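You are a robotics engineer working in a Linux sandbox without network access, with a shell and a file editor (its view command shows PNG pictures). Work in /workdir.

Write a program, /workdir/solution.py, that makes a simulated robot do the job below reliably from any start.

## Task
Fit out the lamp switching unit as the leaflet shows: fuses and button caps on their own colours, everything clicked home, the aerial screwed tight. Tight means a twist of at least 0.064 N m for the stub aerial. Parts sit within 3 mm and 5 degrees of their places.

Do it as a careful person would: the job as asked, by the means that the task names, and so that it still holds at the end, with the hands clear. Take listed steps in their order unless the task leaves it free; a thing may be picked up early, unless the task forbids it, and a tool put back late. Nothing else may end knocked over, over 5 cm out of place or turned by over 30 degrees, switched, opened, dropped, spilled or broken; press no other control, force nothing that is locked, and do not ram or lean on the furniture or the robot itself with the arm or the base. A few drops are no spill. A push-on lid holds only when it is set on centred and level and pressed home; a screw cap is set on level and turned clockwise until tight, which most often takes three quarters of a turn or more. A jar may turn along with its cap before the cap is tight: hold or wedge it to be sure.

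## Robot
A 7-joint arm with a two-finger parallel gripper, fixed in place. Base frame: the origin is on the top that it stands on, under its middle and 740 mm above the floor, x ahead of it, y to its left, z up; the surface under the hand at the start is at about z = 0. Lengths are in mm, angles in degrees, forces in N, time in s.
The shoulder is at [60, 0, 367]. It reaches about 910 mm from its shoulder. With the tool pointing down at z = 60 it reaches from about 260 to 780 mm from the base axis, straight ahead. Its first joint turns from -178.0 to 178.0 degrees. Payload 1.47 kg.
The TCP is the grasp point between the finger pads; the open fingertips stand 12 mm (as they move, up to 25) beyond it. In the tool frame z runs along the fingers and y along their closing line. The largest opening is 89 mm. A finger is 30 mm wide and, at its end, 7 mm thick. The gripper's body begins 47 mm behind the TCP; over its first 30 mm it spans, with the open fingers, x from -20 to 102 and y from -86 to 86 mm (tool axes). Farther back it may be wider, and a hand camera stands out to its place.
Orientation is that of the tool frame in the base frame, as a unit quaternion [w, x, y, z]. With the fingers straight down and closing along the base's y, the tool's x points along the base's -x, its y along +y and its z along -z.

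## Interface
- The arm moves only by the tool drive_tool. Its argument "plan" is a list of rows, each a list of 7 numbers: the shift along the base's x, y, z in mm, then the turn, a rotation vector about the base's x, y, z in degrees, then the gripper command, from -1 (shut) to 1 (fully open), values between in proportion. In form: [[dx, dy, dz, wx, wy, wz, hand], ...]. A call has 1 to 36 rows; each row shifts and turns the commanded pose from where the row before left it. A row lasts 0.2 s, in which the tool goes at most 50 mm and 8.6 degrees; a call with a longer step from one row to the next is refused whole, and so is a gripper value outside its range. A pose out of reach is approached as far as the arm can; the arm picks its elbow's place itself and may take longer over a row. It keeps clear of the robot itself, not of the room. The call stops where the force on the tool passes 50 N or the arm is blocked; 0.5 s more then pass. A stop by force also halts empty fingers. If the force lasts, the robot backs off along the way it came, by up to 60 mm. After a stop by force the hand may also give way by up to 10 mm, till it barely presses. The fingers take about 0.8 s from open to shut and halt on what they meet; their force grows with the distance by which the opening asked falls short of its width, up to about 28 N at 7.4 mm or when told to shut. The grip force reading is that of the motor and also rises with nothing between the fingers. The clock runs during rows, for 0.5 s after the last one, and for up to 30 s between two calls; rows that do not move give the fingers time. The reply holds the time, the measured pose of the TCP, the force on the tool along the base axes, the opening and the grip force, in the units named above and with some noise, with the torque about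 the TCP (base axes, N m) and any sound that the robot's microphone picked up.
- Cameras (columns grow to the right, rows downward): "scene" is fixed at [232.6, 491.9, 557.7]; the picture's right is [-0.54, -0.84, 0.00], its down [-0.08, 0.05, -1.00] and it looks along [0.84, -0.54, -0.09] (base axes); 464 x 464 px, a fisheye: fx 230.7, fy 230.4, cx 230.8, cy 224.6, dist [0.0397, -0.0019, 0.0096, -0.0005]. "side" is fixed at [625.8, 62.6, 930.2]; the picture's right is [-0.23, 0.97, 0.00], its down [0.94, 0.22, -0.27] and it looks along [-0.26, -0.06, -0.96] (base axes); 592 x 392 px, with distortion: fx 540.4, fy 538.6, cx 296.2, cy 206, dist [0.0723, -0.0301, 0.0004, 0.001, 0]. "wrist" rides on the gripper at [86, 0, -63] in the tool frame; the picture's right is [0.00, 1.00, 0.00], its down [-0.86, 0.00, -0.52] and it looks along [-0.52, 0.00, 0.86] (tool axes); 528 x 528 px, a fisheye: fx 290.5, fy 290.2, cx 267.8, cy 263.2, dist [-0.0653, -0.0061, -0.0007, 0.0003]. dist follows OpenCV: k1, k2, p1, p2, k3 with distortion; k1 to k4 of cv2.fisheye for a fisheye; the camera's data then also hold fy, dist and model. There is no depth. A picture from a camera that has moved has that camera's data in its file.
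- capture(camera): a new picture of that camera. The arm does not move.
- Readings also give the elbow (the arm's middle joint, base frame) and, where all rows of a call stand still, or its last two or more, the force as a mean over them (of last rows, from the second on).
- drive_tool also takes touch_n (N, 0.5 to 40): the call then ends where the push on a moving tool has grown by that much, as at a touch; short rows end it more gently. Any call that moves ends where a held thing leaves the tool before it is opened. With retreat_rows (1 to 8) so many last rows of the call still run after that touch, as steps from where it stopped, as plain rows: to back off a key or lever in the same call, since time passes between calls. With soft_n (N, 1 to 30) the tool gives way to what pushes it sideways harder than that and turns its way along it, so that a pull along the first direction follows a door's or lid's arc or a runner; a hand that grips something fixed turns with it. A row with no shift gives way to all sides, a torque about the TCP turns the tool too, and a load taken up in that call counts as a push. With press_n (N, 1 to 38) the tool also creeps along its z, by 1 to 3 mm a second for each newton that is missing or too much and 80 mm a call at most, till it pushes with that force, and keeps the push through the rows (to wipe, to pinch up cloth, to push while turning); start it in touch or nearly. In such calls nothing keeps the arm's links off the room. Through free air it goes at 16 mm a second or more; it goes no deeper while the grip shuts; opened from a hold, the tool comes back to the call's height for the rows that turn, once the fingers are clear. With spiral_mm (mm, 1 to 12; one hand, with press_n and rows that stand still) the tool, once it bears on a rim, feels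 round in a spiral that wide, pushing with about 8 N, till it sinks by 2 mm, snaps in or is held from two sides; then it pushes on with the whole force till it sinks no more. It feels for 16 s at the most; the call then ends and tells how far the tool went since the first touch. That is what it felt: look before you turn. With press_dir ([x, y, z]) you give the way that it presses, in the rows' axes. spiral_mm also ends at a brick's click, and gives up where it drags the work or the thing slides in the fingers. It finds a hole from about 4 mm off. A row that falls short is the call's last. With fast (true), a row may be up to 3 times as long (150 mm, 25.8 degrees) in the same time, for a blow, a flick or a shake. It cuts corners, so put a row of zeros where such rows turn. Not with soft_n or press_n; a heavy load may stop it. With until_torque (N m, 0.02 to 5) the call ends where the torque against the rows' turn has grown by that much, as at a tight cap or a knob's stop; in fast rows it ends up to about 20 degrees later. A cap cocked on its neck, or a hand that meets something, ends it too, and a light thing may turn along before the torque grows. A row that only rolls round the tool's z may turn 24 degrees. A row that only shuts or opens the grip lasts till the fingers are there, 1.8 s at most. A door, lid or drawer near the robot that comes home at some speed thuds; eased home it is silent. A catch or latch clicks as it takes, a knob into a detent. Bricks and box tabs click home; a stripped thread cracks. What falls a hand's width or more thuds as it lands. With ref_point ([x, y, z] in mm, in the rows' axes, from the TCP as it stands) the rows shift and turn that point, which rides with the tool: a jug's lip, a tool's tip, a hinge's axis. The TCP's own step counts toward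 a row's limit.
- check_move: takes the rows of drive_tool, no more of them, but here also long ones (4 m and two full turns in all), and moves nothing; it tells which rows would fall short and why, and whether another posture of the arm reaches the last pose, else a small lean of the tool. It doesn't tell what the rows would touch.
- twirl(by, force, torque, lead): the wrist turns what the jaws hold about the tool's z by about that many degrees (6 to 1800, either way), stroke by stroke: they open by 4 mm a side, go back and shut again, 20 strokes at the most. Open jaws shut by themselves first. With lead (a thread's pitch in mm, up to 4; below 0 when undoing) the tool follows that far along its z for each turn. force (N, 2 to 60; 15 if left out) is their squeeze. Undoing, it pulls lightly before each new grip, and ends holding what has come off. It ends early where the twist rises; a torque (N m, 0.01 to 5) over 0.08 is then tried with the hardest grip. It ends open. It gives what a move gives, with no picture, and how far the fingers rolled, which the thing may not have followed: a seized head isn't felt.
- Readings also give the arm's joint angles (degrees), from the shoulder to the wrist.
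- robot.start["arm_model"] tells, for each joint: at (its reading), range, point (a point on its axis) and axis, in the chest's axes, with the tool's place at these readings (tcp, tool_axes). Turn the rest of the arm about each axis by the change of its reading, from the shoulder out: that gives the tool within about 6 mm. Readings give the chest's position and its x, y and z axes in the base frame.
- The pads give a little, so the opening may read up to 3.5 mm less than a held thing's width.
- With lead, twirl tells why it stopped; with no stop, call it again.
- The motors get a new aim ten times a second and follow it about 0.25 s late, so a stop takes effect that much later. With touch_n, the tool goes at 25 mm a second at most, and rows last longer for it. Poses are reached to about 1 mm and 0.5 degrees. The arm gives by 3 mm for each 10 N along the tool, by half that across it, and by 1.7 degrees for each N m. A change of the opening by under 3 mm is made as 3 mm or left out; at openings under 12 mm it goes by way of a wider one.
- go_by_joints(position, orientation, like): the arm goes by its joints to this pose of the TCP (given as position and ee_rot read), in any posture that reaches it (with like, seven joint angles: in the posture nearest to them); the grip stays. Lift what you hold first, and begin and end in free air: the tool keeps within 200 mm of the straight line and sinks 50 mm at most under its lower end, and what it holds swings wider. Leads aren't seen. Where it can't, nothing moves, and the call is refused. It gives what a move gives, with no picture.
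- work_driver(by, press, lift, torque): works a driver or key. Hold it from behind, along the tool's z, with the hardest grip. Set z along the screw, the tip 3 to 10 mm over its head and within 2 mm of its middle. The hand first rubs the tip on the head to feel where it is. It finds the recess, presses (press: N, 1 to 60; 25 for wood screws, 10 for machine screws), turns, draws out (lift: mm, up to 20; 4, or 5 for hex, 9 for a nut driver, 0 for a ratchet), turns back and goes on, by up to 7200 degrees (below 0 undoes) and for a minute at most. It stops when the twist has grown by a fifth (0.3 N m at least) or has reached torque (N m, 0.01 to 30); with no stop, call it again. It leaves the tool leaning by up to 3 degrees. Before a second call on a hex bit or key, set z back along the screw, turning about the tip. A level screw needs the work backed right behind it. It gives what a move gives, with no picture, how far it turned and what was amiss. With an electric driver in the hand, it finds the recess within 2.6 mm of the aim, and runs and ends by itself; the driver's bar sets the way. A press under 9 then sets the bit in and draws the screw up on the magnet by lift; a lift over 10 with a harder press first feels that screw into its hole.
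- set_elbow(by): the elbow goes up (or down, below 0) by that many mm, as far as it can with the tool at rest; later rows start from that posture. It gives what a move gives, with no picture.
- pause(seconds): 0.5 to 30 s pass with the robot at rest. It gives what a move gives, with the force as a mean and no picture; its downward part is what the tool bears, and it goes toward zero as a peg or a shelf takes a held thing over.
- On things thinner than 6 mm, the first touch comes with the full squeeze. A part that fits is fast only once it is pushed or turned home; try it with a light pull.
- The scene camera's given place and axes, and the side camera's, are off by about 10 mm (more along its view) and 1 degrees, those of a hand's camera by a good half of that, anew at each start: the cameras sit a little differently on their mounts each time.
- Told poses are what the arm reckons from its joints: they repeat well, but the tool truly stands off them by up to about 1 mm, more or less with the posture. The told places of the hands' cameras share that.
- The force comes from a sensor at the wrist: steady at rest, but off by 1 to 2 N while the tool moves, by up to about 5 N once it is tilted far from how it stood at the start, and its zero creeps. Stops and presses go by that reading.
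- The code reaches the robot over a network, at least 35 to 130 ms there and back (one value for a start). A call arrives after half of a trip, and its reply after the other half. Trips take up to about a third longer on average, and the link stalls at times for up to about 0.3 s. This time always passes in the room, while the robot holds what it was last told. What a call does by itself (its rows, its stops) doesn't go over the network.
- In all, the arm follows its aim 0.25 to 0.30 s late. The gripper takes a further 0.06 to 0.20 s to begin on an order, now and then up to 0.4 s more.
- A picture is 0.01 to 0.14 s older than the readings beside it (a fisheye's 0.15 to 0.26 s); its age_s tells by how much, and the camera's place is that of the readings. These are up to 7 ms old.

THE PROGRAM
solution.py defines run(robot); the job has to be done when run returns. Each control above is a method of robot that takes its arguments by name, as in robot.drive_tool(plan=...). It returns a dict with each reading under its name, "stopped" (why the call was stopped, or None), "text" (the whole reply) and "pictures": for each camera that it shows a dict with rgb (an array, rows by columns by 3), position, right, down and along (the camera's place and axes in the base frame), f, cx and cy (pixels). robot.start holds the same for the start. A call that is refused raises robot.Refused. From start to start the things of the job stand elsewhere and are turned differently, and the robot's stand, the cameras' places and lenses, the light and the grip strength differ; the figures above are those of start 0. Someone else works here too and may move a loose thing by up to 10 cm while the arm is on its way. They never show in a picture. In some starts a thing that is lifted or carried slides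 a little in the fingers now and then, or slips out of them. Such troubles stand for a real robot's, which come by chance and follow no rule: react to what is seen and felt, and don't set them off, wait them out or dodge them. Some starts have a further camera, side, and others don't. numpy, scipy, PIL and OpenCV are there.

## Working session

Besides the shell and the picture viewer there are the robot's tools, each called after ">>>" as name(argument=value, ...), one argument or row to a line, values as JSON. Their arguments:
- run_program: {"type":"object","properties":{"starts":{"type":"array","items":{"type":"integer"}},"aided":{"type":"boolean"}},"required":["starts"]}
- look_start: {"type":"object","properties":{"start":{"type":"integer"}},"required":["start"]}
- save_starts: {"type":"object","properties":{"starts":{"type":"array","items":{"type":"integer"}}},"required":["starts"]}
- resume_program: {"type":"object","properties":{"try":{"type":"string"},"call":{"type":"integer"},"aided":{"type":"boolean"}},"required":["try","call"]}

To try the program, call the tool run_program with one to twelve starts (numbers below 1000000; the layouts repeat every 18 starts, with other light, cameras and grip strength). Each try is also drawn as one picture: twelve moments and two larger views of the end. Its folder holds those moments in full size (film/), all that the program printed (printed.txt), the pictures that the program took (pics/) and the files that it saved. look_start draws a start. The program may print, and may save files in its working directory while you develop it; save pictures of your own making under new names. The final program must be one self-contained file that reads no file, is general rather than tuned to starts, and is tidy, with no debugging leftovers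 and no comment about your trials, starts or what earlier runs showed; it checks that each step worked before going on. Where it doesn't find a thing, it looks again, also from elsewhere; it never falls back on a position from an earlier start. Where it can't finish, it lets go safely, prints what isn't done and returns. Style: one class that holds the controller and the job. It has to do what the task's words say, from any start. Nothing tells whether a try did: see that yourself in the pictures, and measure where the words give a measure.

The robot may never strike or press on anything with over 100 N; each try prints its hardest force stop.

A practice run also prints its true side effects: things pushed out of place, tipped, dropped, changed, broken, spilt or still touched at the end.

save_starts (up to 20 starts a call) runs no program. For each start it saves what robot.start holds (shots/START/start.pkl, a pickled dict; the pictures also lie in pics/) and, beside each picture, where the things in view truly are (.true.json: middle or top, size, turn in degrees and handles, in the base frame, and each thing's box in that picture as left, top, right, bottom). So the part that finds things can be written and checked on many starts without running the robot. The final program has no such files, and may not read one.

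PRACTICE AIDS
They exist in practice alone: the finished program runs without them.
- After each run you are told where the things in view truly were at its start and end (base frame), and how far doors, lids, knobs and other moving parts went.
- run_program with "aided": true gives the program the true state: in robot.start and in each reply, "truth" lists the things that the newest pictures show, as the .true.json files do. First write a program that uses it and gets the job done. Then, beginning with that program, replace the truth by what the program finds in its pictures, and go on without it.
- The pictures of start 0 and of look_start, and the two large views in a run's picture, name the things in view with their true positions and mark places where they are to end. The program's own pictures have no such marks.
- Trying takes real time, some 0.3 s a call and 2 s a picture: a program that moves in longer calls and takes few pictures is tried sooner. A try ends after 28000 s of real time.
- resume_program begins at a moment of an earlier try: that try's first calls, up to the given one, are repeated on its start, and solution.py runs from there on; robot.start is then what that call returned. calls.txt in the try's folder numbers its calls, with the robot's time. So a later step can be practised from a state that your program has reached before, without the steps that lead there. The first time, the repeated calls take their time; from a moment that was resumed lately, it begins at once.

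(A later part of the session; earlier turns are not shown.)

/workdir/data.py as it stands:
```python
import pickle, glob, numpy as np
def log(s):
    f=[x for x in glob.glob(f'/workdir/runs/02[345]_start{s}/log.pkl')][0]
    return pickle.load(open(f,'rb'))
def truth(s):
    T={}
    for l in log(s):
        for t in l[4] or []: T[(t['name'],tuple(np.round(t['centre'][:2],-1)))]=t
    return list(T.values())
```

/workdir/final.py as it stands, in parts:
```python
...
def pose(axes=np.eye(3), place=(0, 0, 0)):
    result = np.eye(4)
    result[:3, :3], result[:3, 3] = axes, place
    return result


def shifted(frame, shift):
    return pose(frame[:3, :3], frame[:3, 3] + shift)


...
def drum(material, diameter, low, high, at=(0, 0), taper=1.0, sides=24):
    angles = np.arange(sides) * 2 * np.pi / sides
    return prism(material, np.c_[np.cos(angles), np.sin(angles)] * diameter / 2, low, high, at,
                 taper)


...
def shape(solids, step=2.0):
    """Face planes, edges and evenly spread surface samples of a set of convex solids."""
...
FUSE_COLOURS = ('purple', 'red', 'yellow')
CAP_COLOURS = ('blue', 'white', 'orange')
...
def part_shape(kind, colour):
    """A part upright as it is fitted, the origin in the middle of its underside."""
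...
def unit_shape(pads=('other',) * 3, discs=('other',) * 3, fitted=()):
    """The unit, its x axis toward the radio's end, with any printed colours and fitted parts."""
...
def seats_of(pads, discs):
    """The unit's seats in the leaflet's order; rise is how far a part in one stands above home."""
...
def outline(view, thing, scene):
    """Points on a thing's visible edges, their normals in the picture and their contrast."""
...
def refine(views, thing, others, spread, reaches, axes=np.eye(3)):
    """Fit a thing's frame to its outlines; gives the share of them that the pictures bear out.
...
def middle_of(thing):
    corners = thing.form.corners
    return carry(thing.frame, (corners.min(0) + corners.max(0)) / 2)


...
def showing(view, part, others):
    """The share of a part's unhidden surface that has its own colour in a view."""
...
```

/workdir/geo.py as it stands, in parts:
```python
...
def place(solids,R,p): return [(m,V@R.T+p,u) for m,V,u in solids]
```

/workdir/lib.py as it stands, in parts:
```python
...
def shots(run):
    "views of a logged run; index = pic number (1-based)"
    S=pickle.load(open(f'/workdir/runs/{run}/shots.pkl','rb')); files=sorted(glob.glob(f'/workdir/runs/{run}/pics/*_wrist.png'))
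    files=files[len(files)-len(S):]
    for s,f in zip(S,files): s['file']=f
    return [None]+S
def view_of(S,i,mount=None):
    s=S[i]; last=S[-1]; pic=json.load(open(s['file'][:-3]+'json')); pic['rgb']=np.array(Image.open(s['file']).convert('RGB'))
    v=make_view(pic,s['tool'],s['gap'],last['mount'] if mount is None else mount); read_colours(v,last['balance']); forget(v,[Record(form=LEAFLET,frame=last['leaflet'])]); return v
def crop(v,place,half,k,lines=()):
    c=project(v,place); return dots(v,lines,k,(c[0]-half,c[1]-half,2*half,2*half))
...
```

```bash
cd /workdir && cat > t18.py <<'EOF'
from lib import *
np.set_printoptions(precision=2)
ims=[]
for run in sys.argv[1:]:
    S=shots(run); seen={}
    for i in range(2,len(S)):
        s=S[i]
        if not s['held'] or not S[i-1]['held'] or s['tool'][2,3]>75: continue
        kind,col,hold=s['held']; key=(kind,col); seen[key]=seen.get(key,0)+1
        if seen[key]>(2 if kind in('cap','relay') else 1): continue
        v=view_of(S,i); form=part_shape(kind,col); F=s['tool']@hold
        seats=seats_of(FUSE_COLOURS,CAP_COLOURS); fitted=tuple((x.kind,x.colour,x.place[:2]+(x.place[2]+round(r),)) for x,r in zip(seats,s['rises']) if r is not None)
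        unit=Record(form=unit_shape(FUSE_COLOURS,CAP_COLOURS,fitted),frame=s['unit'])
        out=[]
        for d in [(0,0,0),(2,0,0),(4,0,0),(-2,0,0),(-4,0,0),(0,0,2),(0,0,4),(0,0,-2),(0,0,-4),(0,0,-7)]:
            p=Record(form=form,frame=shifted(F,s['tool'][:3,:3]@d)); a=p.frame; sh0=showing(v,p,[unit])
            sup=refine([v],p,[unit],[0.5,3,.01,.01,.01,.01],(8,4,2,2),v.camera[:3,:3]); mv=(p.frame-a)[:3,3]@v.camera[:3,:3]
            out.append(f'{sh0:.2f}/{sup:.2f}/{mv[1]:+.1f}')
        print(run[-6:],i,col[:3],kind[:3],' '.join(out))
        p=Record(form=form,frame=F); ims.append(crop(v,middle_of(p),55,2,[outline(v,p,[p,v.hand,unit])]))
ims=[cv2.resize(i,(220,220)) for i in ims]; ims+=[ims[0]*0]*(-len(ims)%7)
Image.fromarray(np.vstack([np.hstack(ims[i:i+7]) for i in range(0,len(ims),7)])).save('tmp/inhand.png')
EOF
OMP_NUM_THREADS=1 python t18.py 028_start0 028_start2
```

```text
start0 13 pur fus 0.16/0.57/+0.7 0.07/0.54/+2.2 0.05/0.57/+3.7 0.22/0.57/-0.8 0.20/0.60/-2.3 0.07/0.60/+2.1 0.05/0.60/+3.5 0.22/0.53/-0.7 0.19/0.67/-2.0 0.17/0.69/-4.2
start0 21 red fus 0.27/0.35/+0.2 0.15/0.15/+0.6 0.04/0.07/+0.2 0.38/0.34/+0.4 0.47/0.36/+0.6 0.43/0.37/+0.3 0.51/0.42/+0.0 0.12/0.11/+0.7 0.01/0.24/+1.0 0.00/0.14/-2.7
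start0 29 yel fus 0.00/0.00/+0.0 0.00/0.00/+0.0 0.00/0.00/+0.0 0.00/0.00/+0.0 0.00/0.00/+0.0 0.00/0.00/+0.0 0.00/0.00/+0.0 0.00/0.00/+0.0 0.00/0.00/+0.0 0.00/0.00/+0.0
start0 34 blu cap 0.00/0.42/+3.2 0.00/0.57/+4.6 0.00/0.42/+5.8 0.00/0.40/+2.0 0.00/0.44/+1.0 0.00/0.44/+5.3 0.00/0.31/-3.6 0.00/0.50/+1.8 0.00/0.41/-0.2 0.00/0.37/-2.9
start0 40 blu cap 0.13/0.08/+1.8 0.15/0.07/+2.2 0.18/0.02/+0.8 0.11/0.00/+0.0 0.01/0.00/+0.0 0.17/0.00/+2.4 0.19/0.00/+4.1 0.12/0.07/-0.3 0.09/0.04/-0.2 0.01/0.01/-0.3
start0 83 whi cap 0.00/0.00/+0.0 0.00/0.00/+0.0 0.00/0.00/+0.0 0.00/0.00/+0.0 0.00/0.00/+0.0 0.00/0.00/+0.0 0.00/0.00/+0.0 0.00/0.00/+0.0 0.00/0.00/+0.0 0.00/0.00/+0.0
start0 88 ora cap 0.00/0.00/+0.0 0.00/0.00/+0.0 0.00/0.00/+0.0 0.00/0.00/+0.0 0.00/0.00/+0.0 0.00/0.00/+0.0 0.00/0.00/+0.7 0.00/0.00/+0.0 0.00/0.00/+0.0 0.00/0.00/+0.0
start0 95 ora cap 0.00/0.00/+0.0 0.00/0.00/+0.0 0.00/0.00/+0.1 0.00/0.00/+0.0 0.00/0.00/+0.0 0.00/0.00/+0.0 0.00/0.00/+0.0 0.00/0.00/+0.0 0.00/0.00/+0.0 0.00/0.00/+0.0
start0 100 blu rel 0.08/0.73/+5.9 0.07/0.46/+7.7 0.08/0.46/+9.8 0.06/0.82/+4.0 0.02/0.75/+2.2 0.08/0.64/+7.0 0.08/0.40/+7.9 0.06/0.73/+4.7 0.06/0.73/+3.5 0.02/0.90/+2.1
start0 105 blu rel 0.00/0.00/-2.1 0.00/0.08/-2.4 0.00/0.44/-10.4 0.00/0.00/+0.1 0.00/0.00/+0.0 0.00/0.05/-3.5 0.00/0.05/-3.0 0.00/0.00/-0.3 0.00/0.00/-0.0 0.00/0.01/-0.1
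start0 119 red rad 0.00/0.00/+0.0 0.00/0.00/+0.0 0.00/0.00/+0.0 0.00/0.00/+0.0 0.10/0.00/+0.0 0.00/0.00/+0.0 0.00/0.00/+0.0 0.00/0.00/+0.0 0.00/0.00/+0.0 0.00/0.00/+0.0
start0 124 bra aer 0.00/0.00/+0.0 0.01/0.00/+0.0 0.18/0.00/+0.0 0.05/0.00/+0.0 0.15/0.00/+0.0 0.02/0.00/+0.0 0.18/0.00/+0.0 0.00/0.00/+0.0 0.00/0.00/+0.0 0.00/0.00/+0.0
start2 16 pur fus 0.12/0.60/-0.5 0.08/0.58/+1.1 0.03/0.55/+2.5 0.12/0.60/-1.8 0.10/0.57/-3.3 0.06/0.59/+1.1 0.02/0.57/+2.6 0.12/0.55/-1.8 0.10/0.57/-3.2 0.09/0.12/-1.4
start2 26 red fus 0.00/0.21/-0.4 0.06/0.20/+1.1 0.16/0.19/+2.6 0.03/0.22/-2.0 0.06/0.22/-0.0 0.04/0.25/+0.8 0.10/0.26/+2.1 0.02/0.21/-1.7 0.05/0.16/+0.5 0.10/0.23/+3.0
start2 34 yel fus 0.02/0.19/+1.7 0.02/0.17/+1.7 0.02/0.17/+1.6 0.02/0.11/+1.6 0.03/0.13/+1.8 0.03/0.17/+3.7 0.03/0.12/+1.5 0.02/0.18/-0.3 0.03/0.17/+1.5 0.08/0.35/+2.8
start2 39 blu cap 0.04/0.00/+0.0 0.23/0.00/+0.0 0.28/0.00/+0.0 0.00/0.00/+0.0 0.00/0.00/+0.0 0.13/0.00/+0.0 0.13/0.00/+0.0 0.04/0.00/+0.0 0.01/0.00/+0.0 0.00/0.00/+0.0
start2 45 blu cap 0.00/0.00/+0.0 0.00/0.00/+0.0 0.00/0.00/+0.0 0.00/0.00/+0.0 0.00/0.00/+0.0 0.00/0.00/+0.0 0.00/0.00/+0.0 0.00/0.00/+0.0 0.00/0.00/+0.0 0.00/0.00/+0.0
start2 87 whi cap 0.01/0.29/-2.9 0.02/0.32/-2.4 0.02/0.32/-1.9 0.02/0.31/-3.4 0.02/0.29/-3.8 0.02/0.33/-0.8 0.01/0.38/+0.9 0.00/0.18/+1.4 0.03/0.24/+3.6 0.00/0.32/+3.3
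start2 93 whi cap 0.00/0.00/+0.0 0.00/0.00/+0.0 0.00/0.00/+0.0 0.00/0.00/+0.0 0.00/0.00/+0.0 0.00/0.00/+0.0 0.00/0.00/+0.0 0.00/0.00/+0.0 0.00/0.00/+0.0 0.00/0.00/+0.0
start2 134 ora cap 0.00/0.00/+0.0 0.00/0.00/+0.0 0.00/0.00/+0.0 0.00/0.00/+0.0 0.00/0.00/+0.0 0.00/0.00/+0.0 0.87/0.00/+0.0 0.00/0.00/+0.0 0.00/0.00/+0.0 0.00/0.00/+0.0
start2 139 blu rel 0.00/0.00/+0.0 0.00/0.00/+0.0 0.00/0.00/+0.0 0.00/0.00/+0.0 0.00/0.00/+0.0 0.00/0.00/+0.0 0.00/0.00/+0.0 0.00/0.00/+0.0 0.00/0.00/+0.0 0.00/0.00/+0.0
start2 144 blu rel 0.23/0.15/-1.0 0.25/0.21/-2.0 0.26/0.21/-0.0 0.20/0.15/-3.1 0.16/0.15/+0.8 0.20/0.15/-2.7 0.19/0.18/-4.8 0.24/0.14/+0.4 0.30/0.14/-2.2 0.35/0.14/-0.9
start2 200 red rad 0.10/0.43/-3.2 0.11/0.40/-5.1 0.12/0.18/-2.2 0.08/0.39/-1.4 0.06/0.33/+0.4 0.05/0.39/-0.6 0.02/0.38/+2.1 0.12/0.41/-5.9 0.12/0.17/-4.1 0.09/0.13/-0.5
start2 208 bra aer 0.01/0.01/+0.3 0.03/0.07/-2.3 0.01/0.06/-0.5 0.01/0.10/+1.2 0.01/0.10/-1.0 0.01/0.03/-0.3 0.01/0.25/-5.6 0.01/0.00/-1.9 0.01/0.00/-4.8 0.01/0.03/+0.0
```

View /workdir/tmp/inhand.png

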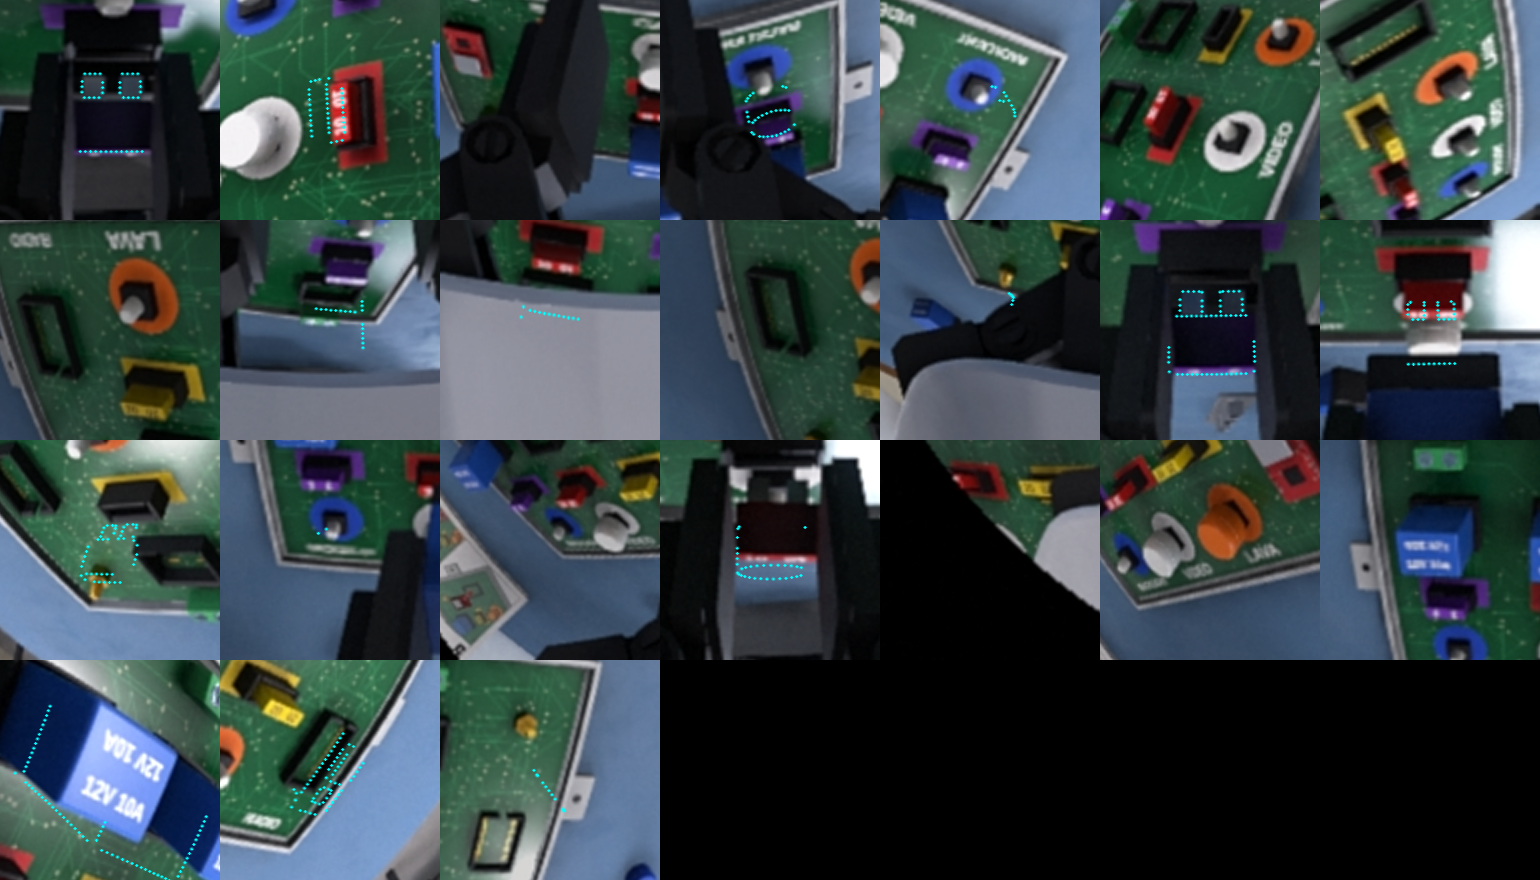

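```bash
cd /workdir && sed -i "s|files=sorted(glob.glob(f'/workdir/runs/{run}/pics/\*_wrist.png'))|files=sorted(glob.glob(f'/workdir/runs/{run}/pics/*_wrist.png'),key=lambda f:int(os.path.basename(f).split('_')[0]))|" lib.py && OMP_NUM_THREADS=1 python t18.py 028_start0 028_start2
```

```text
start0 13 pur fus 0.16/0.57/+0.7 0.07/0.54/+2.2 0.05/0.57/+3.7 0.22/0.57/-0.8 0.20/0.60/-2.3 0.07/0.60/+2.1 0.05/0.60/+3.5 0.22/0.53/-0.7 0.19/0.67/-2.0 0.17/0.69/-4.2
start0 21 red fus 0.36/0.62/-1.4 0.40/0.62/+0.1 0.31/0.56/+1.5 0.29/0.69/-2.8 0.20/0.70/-4.3 0.42/0.69/-0.0 0.32/0.72/+1.5 0.28/0.65/-2.8 0.22/0.55/-4.1 0.12/0.01/-0.2
start0 29 yel fus 0.23/0.80/-1.0 0.24/0.73/+0.5 0.17/0.73/+1.9 0.22/0.80/-2.5 0.18/0.80/-3.9 0.25/0.80/+0.5 0.18/0.79/+1.9 0.21/0.77/-2.5 0.16/0.80/-4.0 0.10/0.06/-0.5
start0 34 blu cap 0.47/0.26/-0.4 0.48/0.26/+0.9 0.45/0.24/+2.3 0.42/0.26/-1.8 0.38/0.28/-3.1 0.50/0.27/+1.2 0.46/0.26/+2.9 0.42/0.18/-0.3 0.36/0.18/-1.2 0.29/0.24/+2.7
start0 40 blu cap 0.45/0.22/-0.9 0.49/0.10/+1.8 0.45/0.22/+1.8 0.41/0.21/-2.2 0.38/0.23/-3.6 0.50/0.22/+0.7 0.46/0.30/+2.4 0.40/0.12/-0.9 0.36/0.21/-1.7 0.28/0.22/+2.4
start0 83 whi cap 0.39/0.38/+0.8 0.37/0.40/+2.3 0.29/0.39/+3.8 0.39/0.36/-0.7 0.37/0.35/-2.1 0.38/0.34/+2.2 0.31/0.33/+3.7 0.38/0.40/-0.6 0.35/0.49/-2.0 0.30/0.49/-3.9
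start0 88 ora cap 0.61/0.35/+0.9 0.59/0.25/+1.9 0.56/0.30/+3.5 0.57/0.34/-0.4 0.53/0.35/-1.9 0.60/0.24/+1.9 0.56/0.38/+3.2 0.55/0.17/-0.1 0.51/0.32/-2.3 0.41/0.28/-3.5
start0 95 ora cap 0.61/0.37/+0.5 0.59/0.37/+1.9 0.54/0.39/+3.3 0.54/0.39/-0.8 0.51/0.36/-2.1 0.59/0.38/+2.1 0.54/0.35/+3.7 0.54/0.38/-1.0 0.50/0.35/-2.5 0.40/0.29/-3.5
start0 100 blu rel 0.82/0.45/+0.1 0.79/0.38/+1.7 0.72/0.40/+3.3 0.76/0.44/-1.4 0.70/0.46/-2.9 0.84/0.46/+1.5 0.79/0.37/+2.7 0.75/0.37/-1.1 0.67/0.39/-2.4 0.58/0.14/+1.6
start0 105 blu rel 0.75/0.46/+1.1 0.73/0.46/+2.6 0.65/0.33/+4.2 0.74/0.50/-0.5 0.70/0.49/-2.0 0.75/0.49/+2.4 0.70/0.39/+3.7 0.72/0.36/-0.2 0.67/0.35/-1.5 0.56/0.35/-3.4
start0 119 red rad 0.69/0.74/-0.4 0.68/0.76/+1.1 0.58/0.77/+2.6 0.59/0.74/-1.9 0.51/0.71/-3.3 0.70/0.73/+1.1 0.60/0.52/+2.6 0.58/0.76/-1.8 0.50/0.60/-3.1 0.38/0.21/-2.7
start0 124 bra aer 0.81/0.58/-0.0 0.75/0.50/+1.6 0.64/0.50/+3.1 0.81/0.62/-1.4 0.77/0.57/-2.6 0.76/0.62/+1.5 0.68/0.45/+3.4 0.80/0.50/-1.3 0.74/0.48/-2.6 0.67/0.47/-4.6
start2 16 pur fus 0.12/0.60/-0.5 0.08/0.58/+1.1 0.03/0.55/+2.5 0.12/0.60/-1.8 0.10/0.57/-3.3 0.06/0.59/+1.1 0.02/0.57/+2.6 0.12/0.55/-1.8 0.10/0.57/-3.2 0.09/0.12/-1.4
start2 26 red fus 0.47/0.70/-0.1 0.45/0.66/+1.4 0.39/0.59/+2.8 0.46/0.66/-1.5 0.37/0.61/-2.8 0.46/0.64/+1.5 0.42/0.54/+3.0 0.45/0.52/-1.6 0.36/0.49/-3.1 0.26/0.15/-2.2
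start2 34 yel fus 0.07/0.57/+1.4 0.05/0.60/+2.8 0.02/0.65/+4.1 0.11/0.59/+0.0 0.09/0.53/-1.4 0.05/0.55/+3.0 0.03/0.49/+4.6 0.11/0.63/-0.2 0.10/0.59/-1.8 0.08/0.42/-4.2
start2 39 blu cap 0.32/0.27/+0.7 0.30/0.27/+2.2 0.24/0.37/+3.6 0.28/0.30/-0.7 0.25/0.30/-2.2 0.33/0.31/+2.2 0.29/0.33/+3.6 0.27/0.26/-0.8 0.25/0.33/-2.3 0.15/0.34/-4.3
start2 45 blu cap 0.37/0.17/+1.7 0.39/0.15/+3.2 0.37/0.18/+4.4 0.33/0.16/+0.2 0.31/0.19/-1.3 0.40/0.17/+3.1 0.38/0.16/+4.5 0.32/0.14/+0.3 0.30/0.15/-1.2 0.22/0.19/-3.3
start2 87 whi cap 0.60/0.13/+0.7 0.59/0.20/+2.0 0.54/0.24/+2.5 0.58/0.22/+0.2 0.58/0.25/-1.6 0.60/0.14/+2.3 0.56/0.24/+3.2 0.56/0.15/+0.1 0.54/0.23/-1.1 0.47/0.21/-2.7
start2 93 whi cap 0.58/0.26/+1.3 0.57/0.25/+2.8 0.51/0.23/+2.5 0.57/0.28/-0.2 0.59/0.23/-1.2 0.58/0.26/+2.6 0.53/0.30/+3.1 0.54/0.25/-0.0 0.52/0.28/-1.4 0.46/0.22/-3.3
start2 134 ora cap 0.44/0.35/-0.6 0.50/0.35/+0.7 0.44/0.36/+2.1 0.40/0.35/-2.0 0.39/0.41/-3.3 0.50/0.36/+1.0 0.49/0.42/+2.6 0.38/0.35/-2.2 0.36/0.33/-3.9 0.30/0.07/+2.5
start2 139 blu rel 0.73/0.63/-1.1 0.73/0.60/+0.4 0.69/0.61/+1.8 0.67/0.62/-2.4 0.63/0.47/-3.9 0.77/0.50/+0.4 0.74/0.32/+1.8 0.65/0.51/-2.4 0.59/0.42/-4.2 0.49/0.27/-5.3
start2 144 blu rel 0.67/0.45/-0.1 0.69/0.43/+1.4 0.68/0.42/+2.9 0.64/0.53/-1.6 0.60/0.44/-3.2 0.73/0.50/+1.3 0.71/0.34/+2.4 0.63/0.28/-1.4 0.58/0.33/-2.6 0.49/0.12/-1.8
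start2 200 red rad 0.73/0.80/-0.2 0.68/0.75/+1.3 0.56/0.69/+2.7 0.65/0.80/-1.7 0.58/0.79/-3.2 0.70/0.79/+1.2 0.57/0.77/+2.6 0.65/0.73/-1.7 0.54/0.69/-2.9 0.38/0.23/-2.9
start2 208 bra aer 0.78/0.66/-0.2 0.74/0.55/+1.4 0.66/0.53/+3.0 0.80/0.69/-1.3 0.74/0.65/-2.4 0.75/0.64/+1.9 0.67/0.62/+3.9 0.79/0.54/-1.4 0.70/0.55/-2.6 0.65/0.52/-4.5
```

View /workdir/tmp/inhand.png

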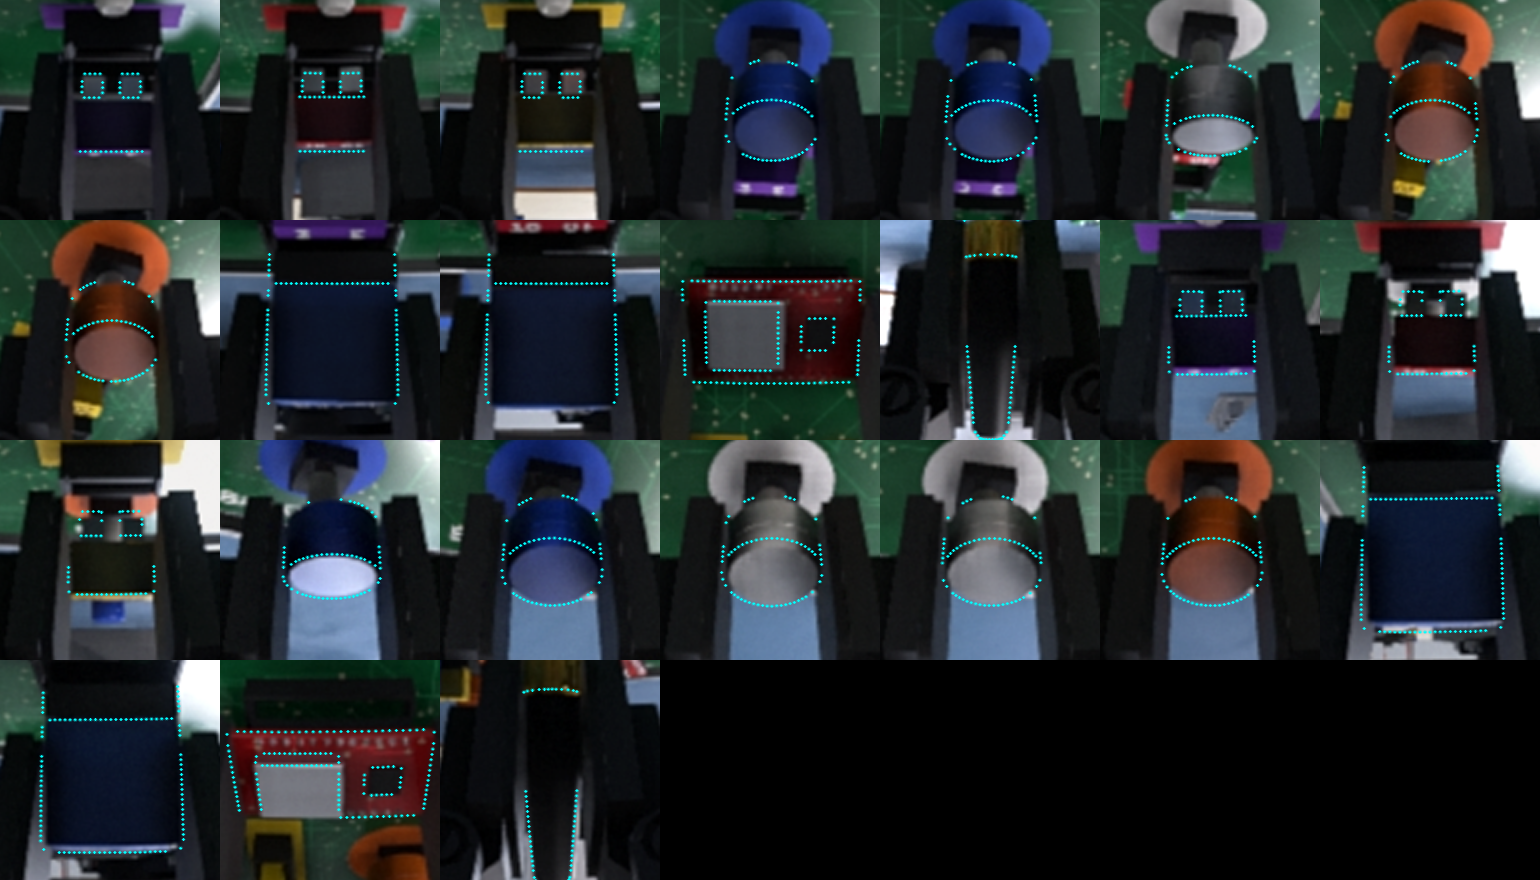

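```bash
cd /workdir && cat > t19.py <<'EOF'
from lib import *
ims=[]
for run,i in (('028_start0',83),('028_start0',88),('028_start2',39),('028_start2',93)):
    S=shots(run); s=S[i]; kind,col,hold=s['held']; v=view_of(S,i); p=Record(form=part_shape(kind,col),frame=s['tool']@hold)
    v.rgb=255*(v.rgb.clip(0,255)/255)**0.6
    ims.append(cv2.resize(crop(v,middle_of(p),36,6,[outline(v,p,[p,v.hand])]),(400,400)))
for run,i,k in (('028_start0',84,4),('028_start0',96,5),('028_start2',130,4),('028_start2',135,5)):
    S=shots(run); s=S[i]; v=view_of(S,i); seat=seats_of(FUSE_COLOURS,CAP_COLOURS)[k]; p=Record(form=seat.form,frame=S[i+1]['unit']@pose(place=seat.place))
    v.rgb=255*(v.rgb.clip(0,255)/255)**0.6
    ims.append(cv2.resize(crop(v,middle_of(p),30,7,[outline(v,p,[p,v.hand])]),(400,400)))
Image.fromarray(np.vstack([np.hstack(ims[:4]),np.hstack(ims[4:])])).save('tmp/caps.png')
EOF
OMP_NUM_THREADS=1 python t19.py
```

```text
(no output)
```

View /workdir/tmp/caps.png

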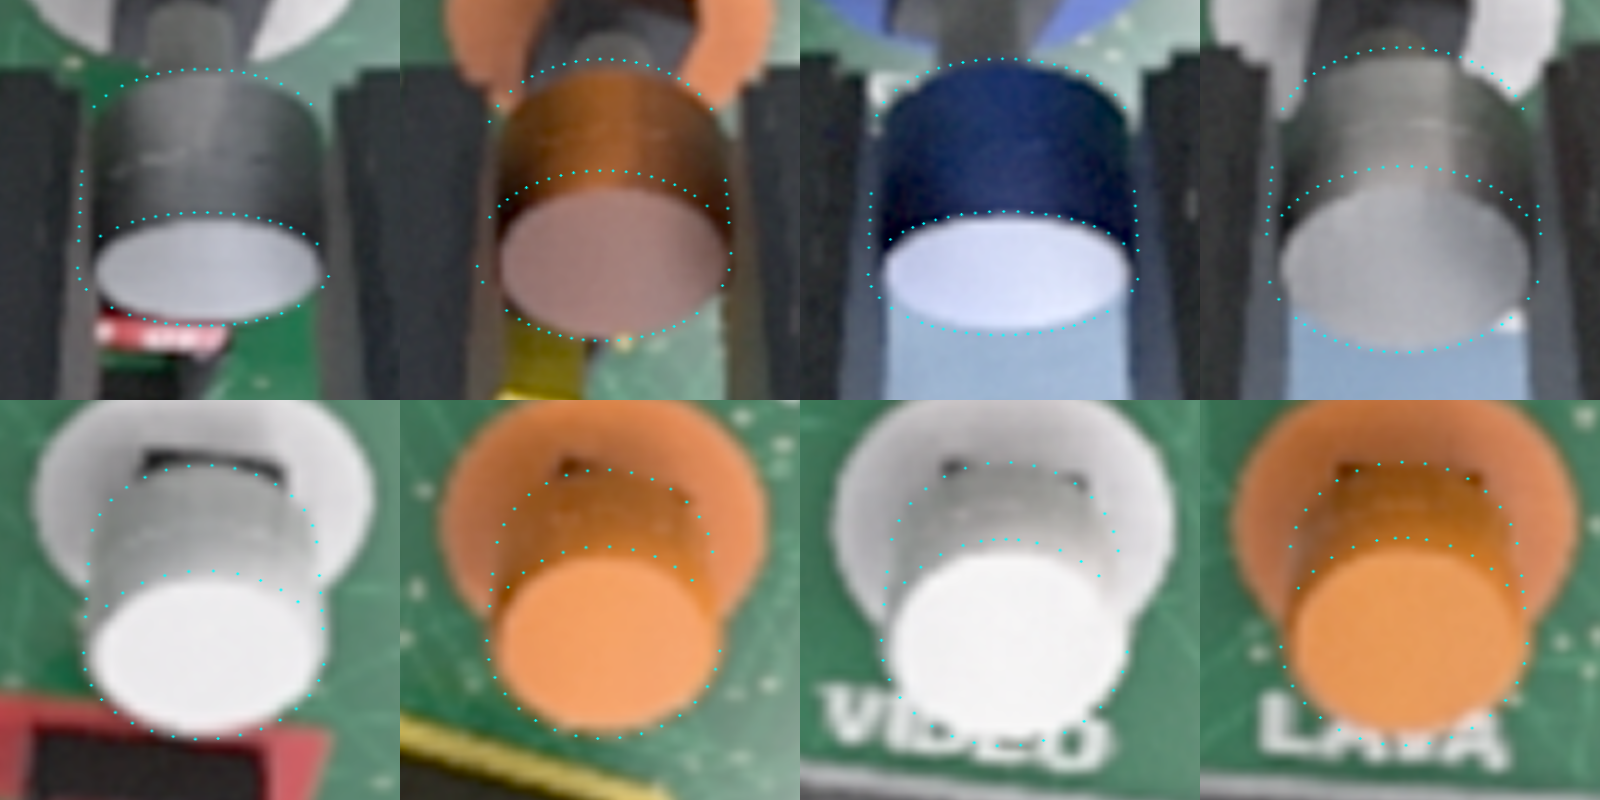

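```bash
cd /workdir && cat > t19.py <<'EOF'
from lib import *
V=[]
for run,ii in (('028_start0',(34,40,83,88,95)),('028_start2',(39,45,87,93,134))):
    S=shots(run)
    for i in ii:
        s=S[i]; kind,col,hold=s['held']; V.append((view_of(S,i),col,s['tool']@hold,Record(form=unit_shape(FUSE_COLOURS,CAP_COLOURS),frame=s['unit'])))
for run,i,k in (('028_start0',84,4),('028_start0',96,5),('028_start2',130,4),('028_start2',135,5)):
    S=shots(run); s=S[i]; seat=seats_of(FUSE_COLOURS,CAP_COLOURS)[k]; V.append((view_of(S,i),seat.colour,S[i+1]['unit']@pose(place=seat.place),Record(form=unit_shape(FUSE_COLOURS,CAP_COLOURS),frame=S[i+1]['unit'])))
for h1,D,tp,H in ((0,20,.999,13),(0,20,.92,13),(6,20,.92,13),(6,20,.9,13),(6,20,.88,13),(9,20,.9,13),(0,20,.9,13),(6,19.7,.92,13),(6,20,.9,13.5),(6,20,.9,12.5)):
    out=[];sh=[]
    for v,col,F,unit in V:
        p=Record(form=shape(([drum(col,D,0,h1,sides=32)] if h1 else [])+[drum(col,D,h1,H,sides=32,taper=tp)],1.8),frame=F)
        out.append(refine([v],p,[unit],[0.5,3,.01,.01,.01,.01],(8,4,2,2),v.camera[:3,:3])); sh.append(((p.frame-F)[:3,3]@v.camera[:3,:3])[1])
    print(h1,D,tp,H,np.mean(out).round(2),np.array(out), np.mean(sh).round(2),np.std(sh).round(2))
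EOF
OMP_NUM_THREADS=1 python t19.py
```

```text
0 20 0.999 13 0.37 [0.36 0.37 0.32 0.27 0.38 0.28 0.18 0.22 0.25 0.35 0.51 0.55 0.53 0.65] 0.4 0.8
0 20 0.92 13 0.52 [0.32 0.39 0.45 0.39 0.39 0.45 0.3  0.27 0.39 0.42 0.83 0.96 0.79 0.92] 0.4 0.37
6 20 0.92 13 0.44 [0.26 0.36 0.37 0.4  0.3  0.31 0.25 0.32 0.36 0.3  0.75 0.76 0.69 0.73] 0.44 0.39
6 20 0.9 13 0.48 [0.35 0.4  0.42 0.43 0.41 0.33 0.27 0.37 0.43 0.41 0.7  0.75 0.67 0.73] 0.4 0.34
6 20 0.88 13 0.48 [0.38 0.42 0.51 0.46 0.46 0.33 0.27 0.4  0.45 0.43 0.68 0.72 0.6  0.61] 0.34 0.32
9 20 0.9 13 0.45 [0.35 0.42 0.38 0.47 0.37 0.32 0.23 0.28 0.39 0.37 0.7  0.72 0.66 0.68] 0.39 0.33
0 20 0.9 13 0.61 [0.45 0.53 0.51 0.55 0.54 0.49 0.31 0.42 0.6  0.6  0.85 0.92 0.83 0.92] 0.36 0.33
6 19.7 0.92 13 0.47 [0.36 0.41 0.38 0.37 0.36 0.34 0.27 0.39 0.37 0.42 0.7  0.74 0.67 0.73] 0.4 0.33
6 20 0.9 13.5 0.43 [0.28 0.35 0.36 0.35 0.31 0.34 0.25 0.25 0.37 0.36 0.63 0.75 0.67 0.73] 0.07 0.39
6 20 0.9 12.5 0.48 [0.38 0.41 0.44 0.44 0.41 0.31 0.25 0.44 0.41 0.44 0.76 0.75 0.63 0.64] 0.68 0.31
```

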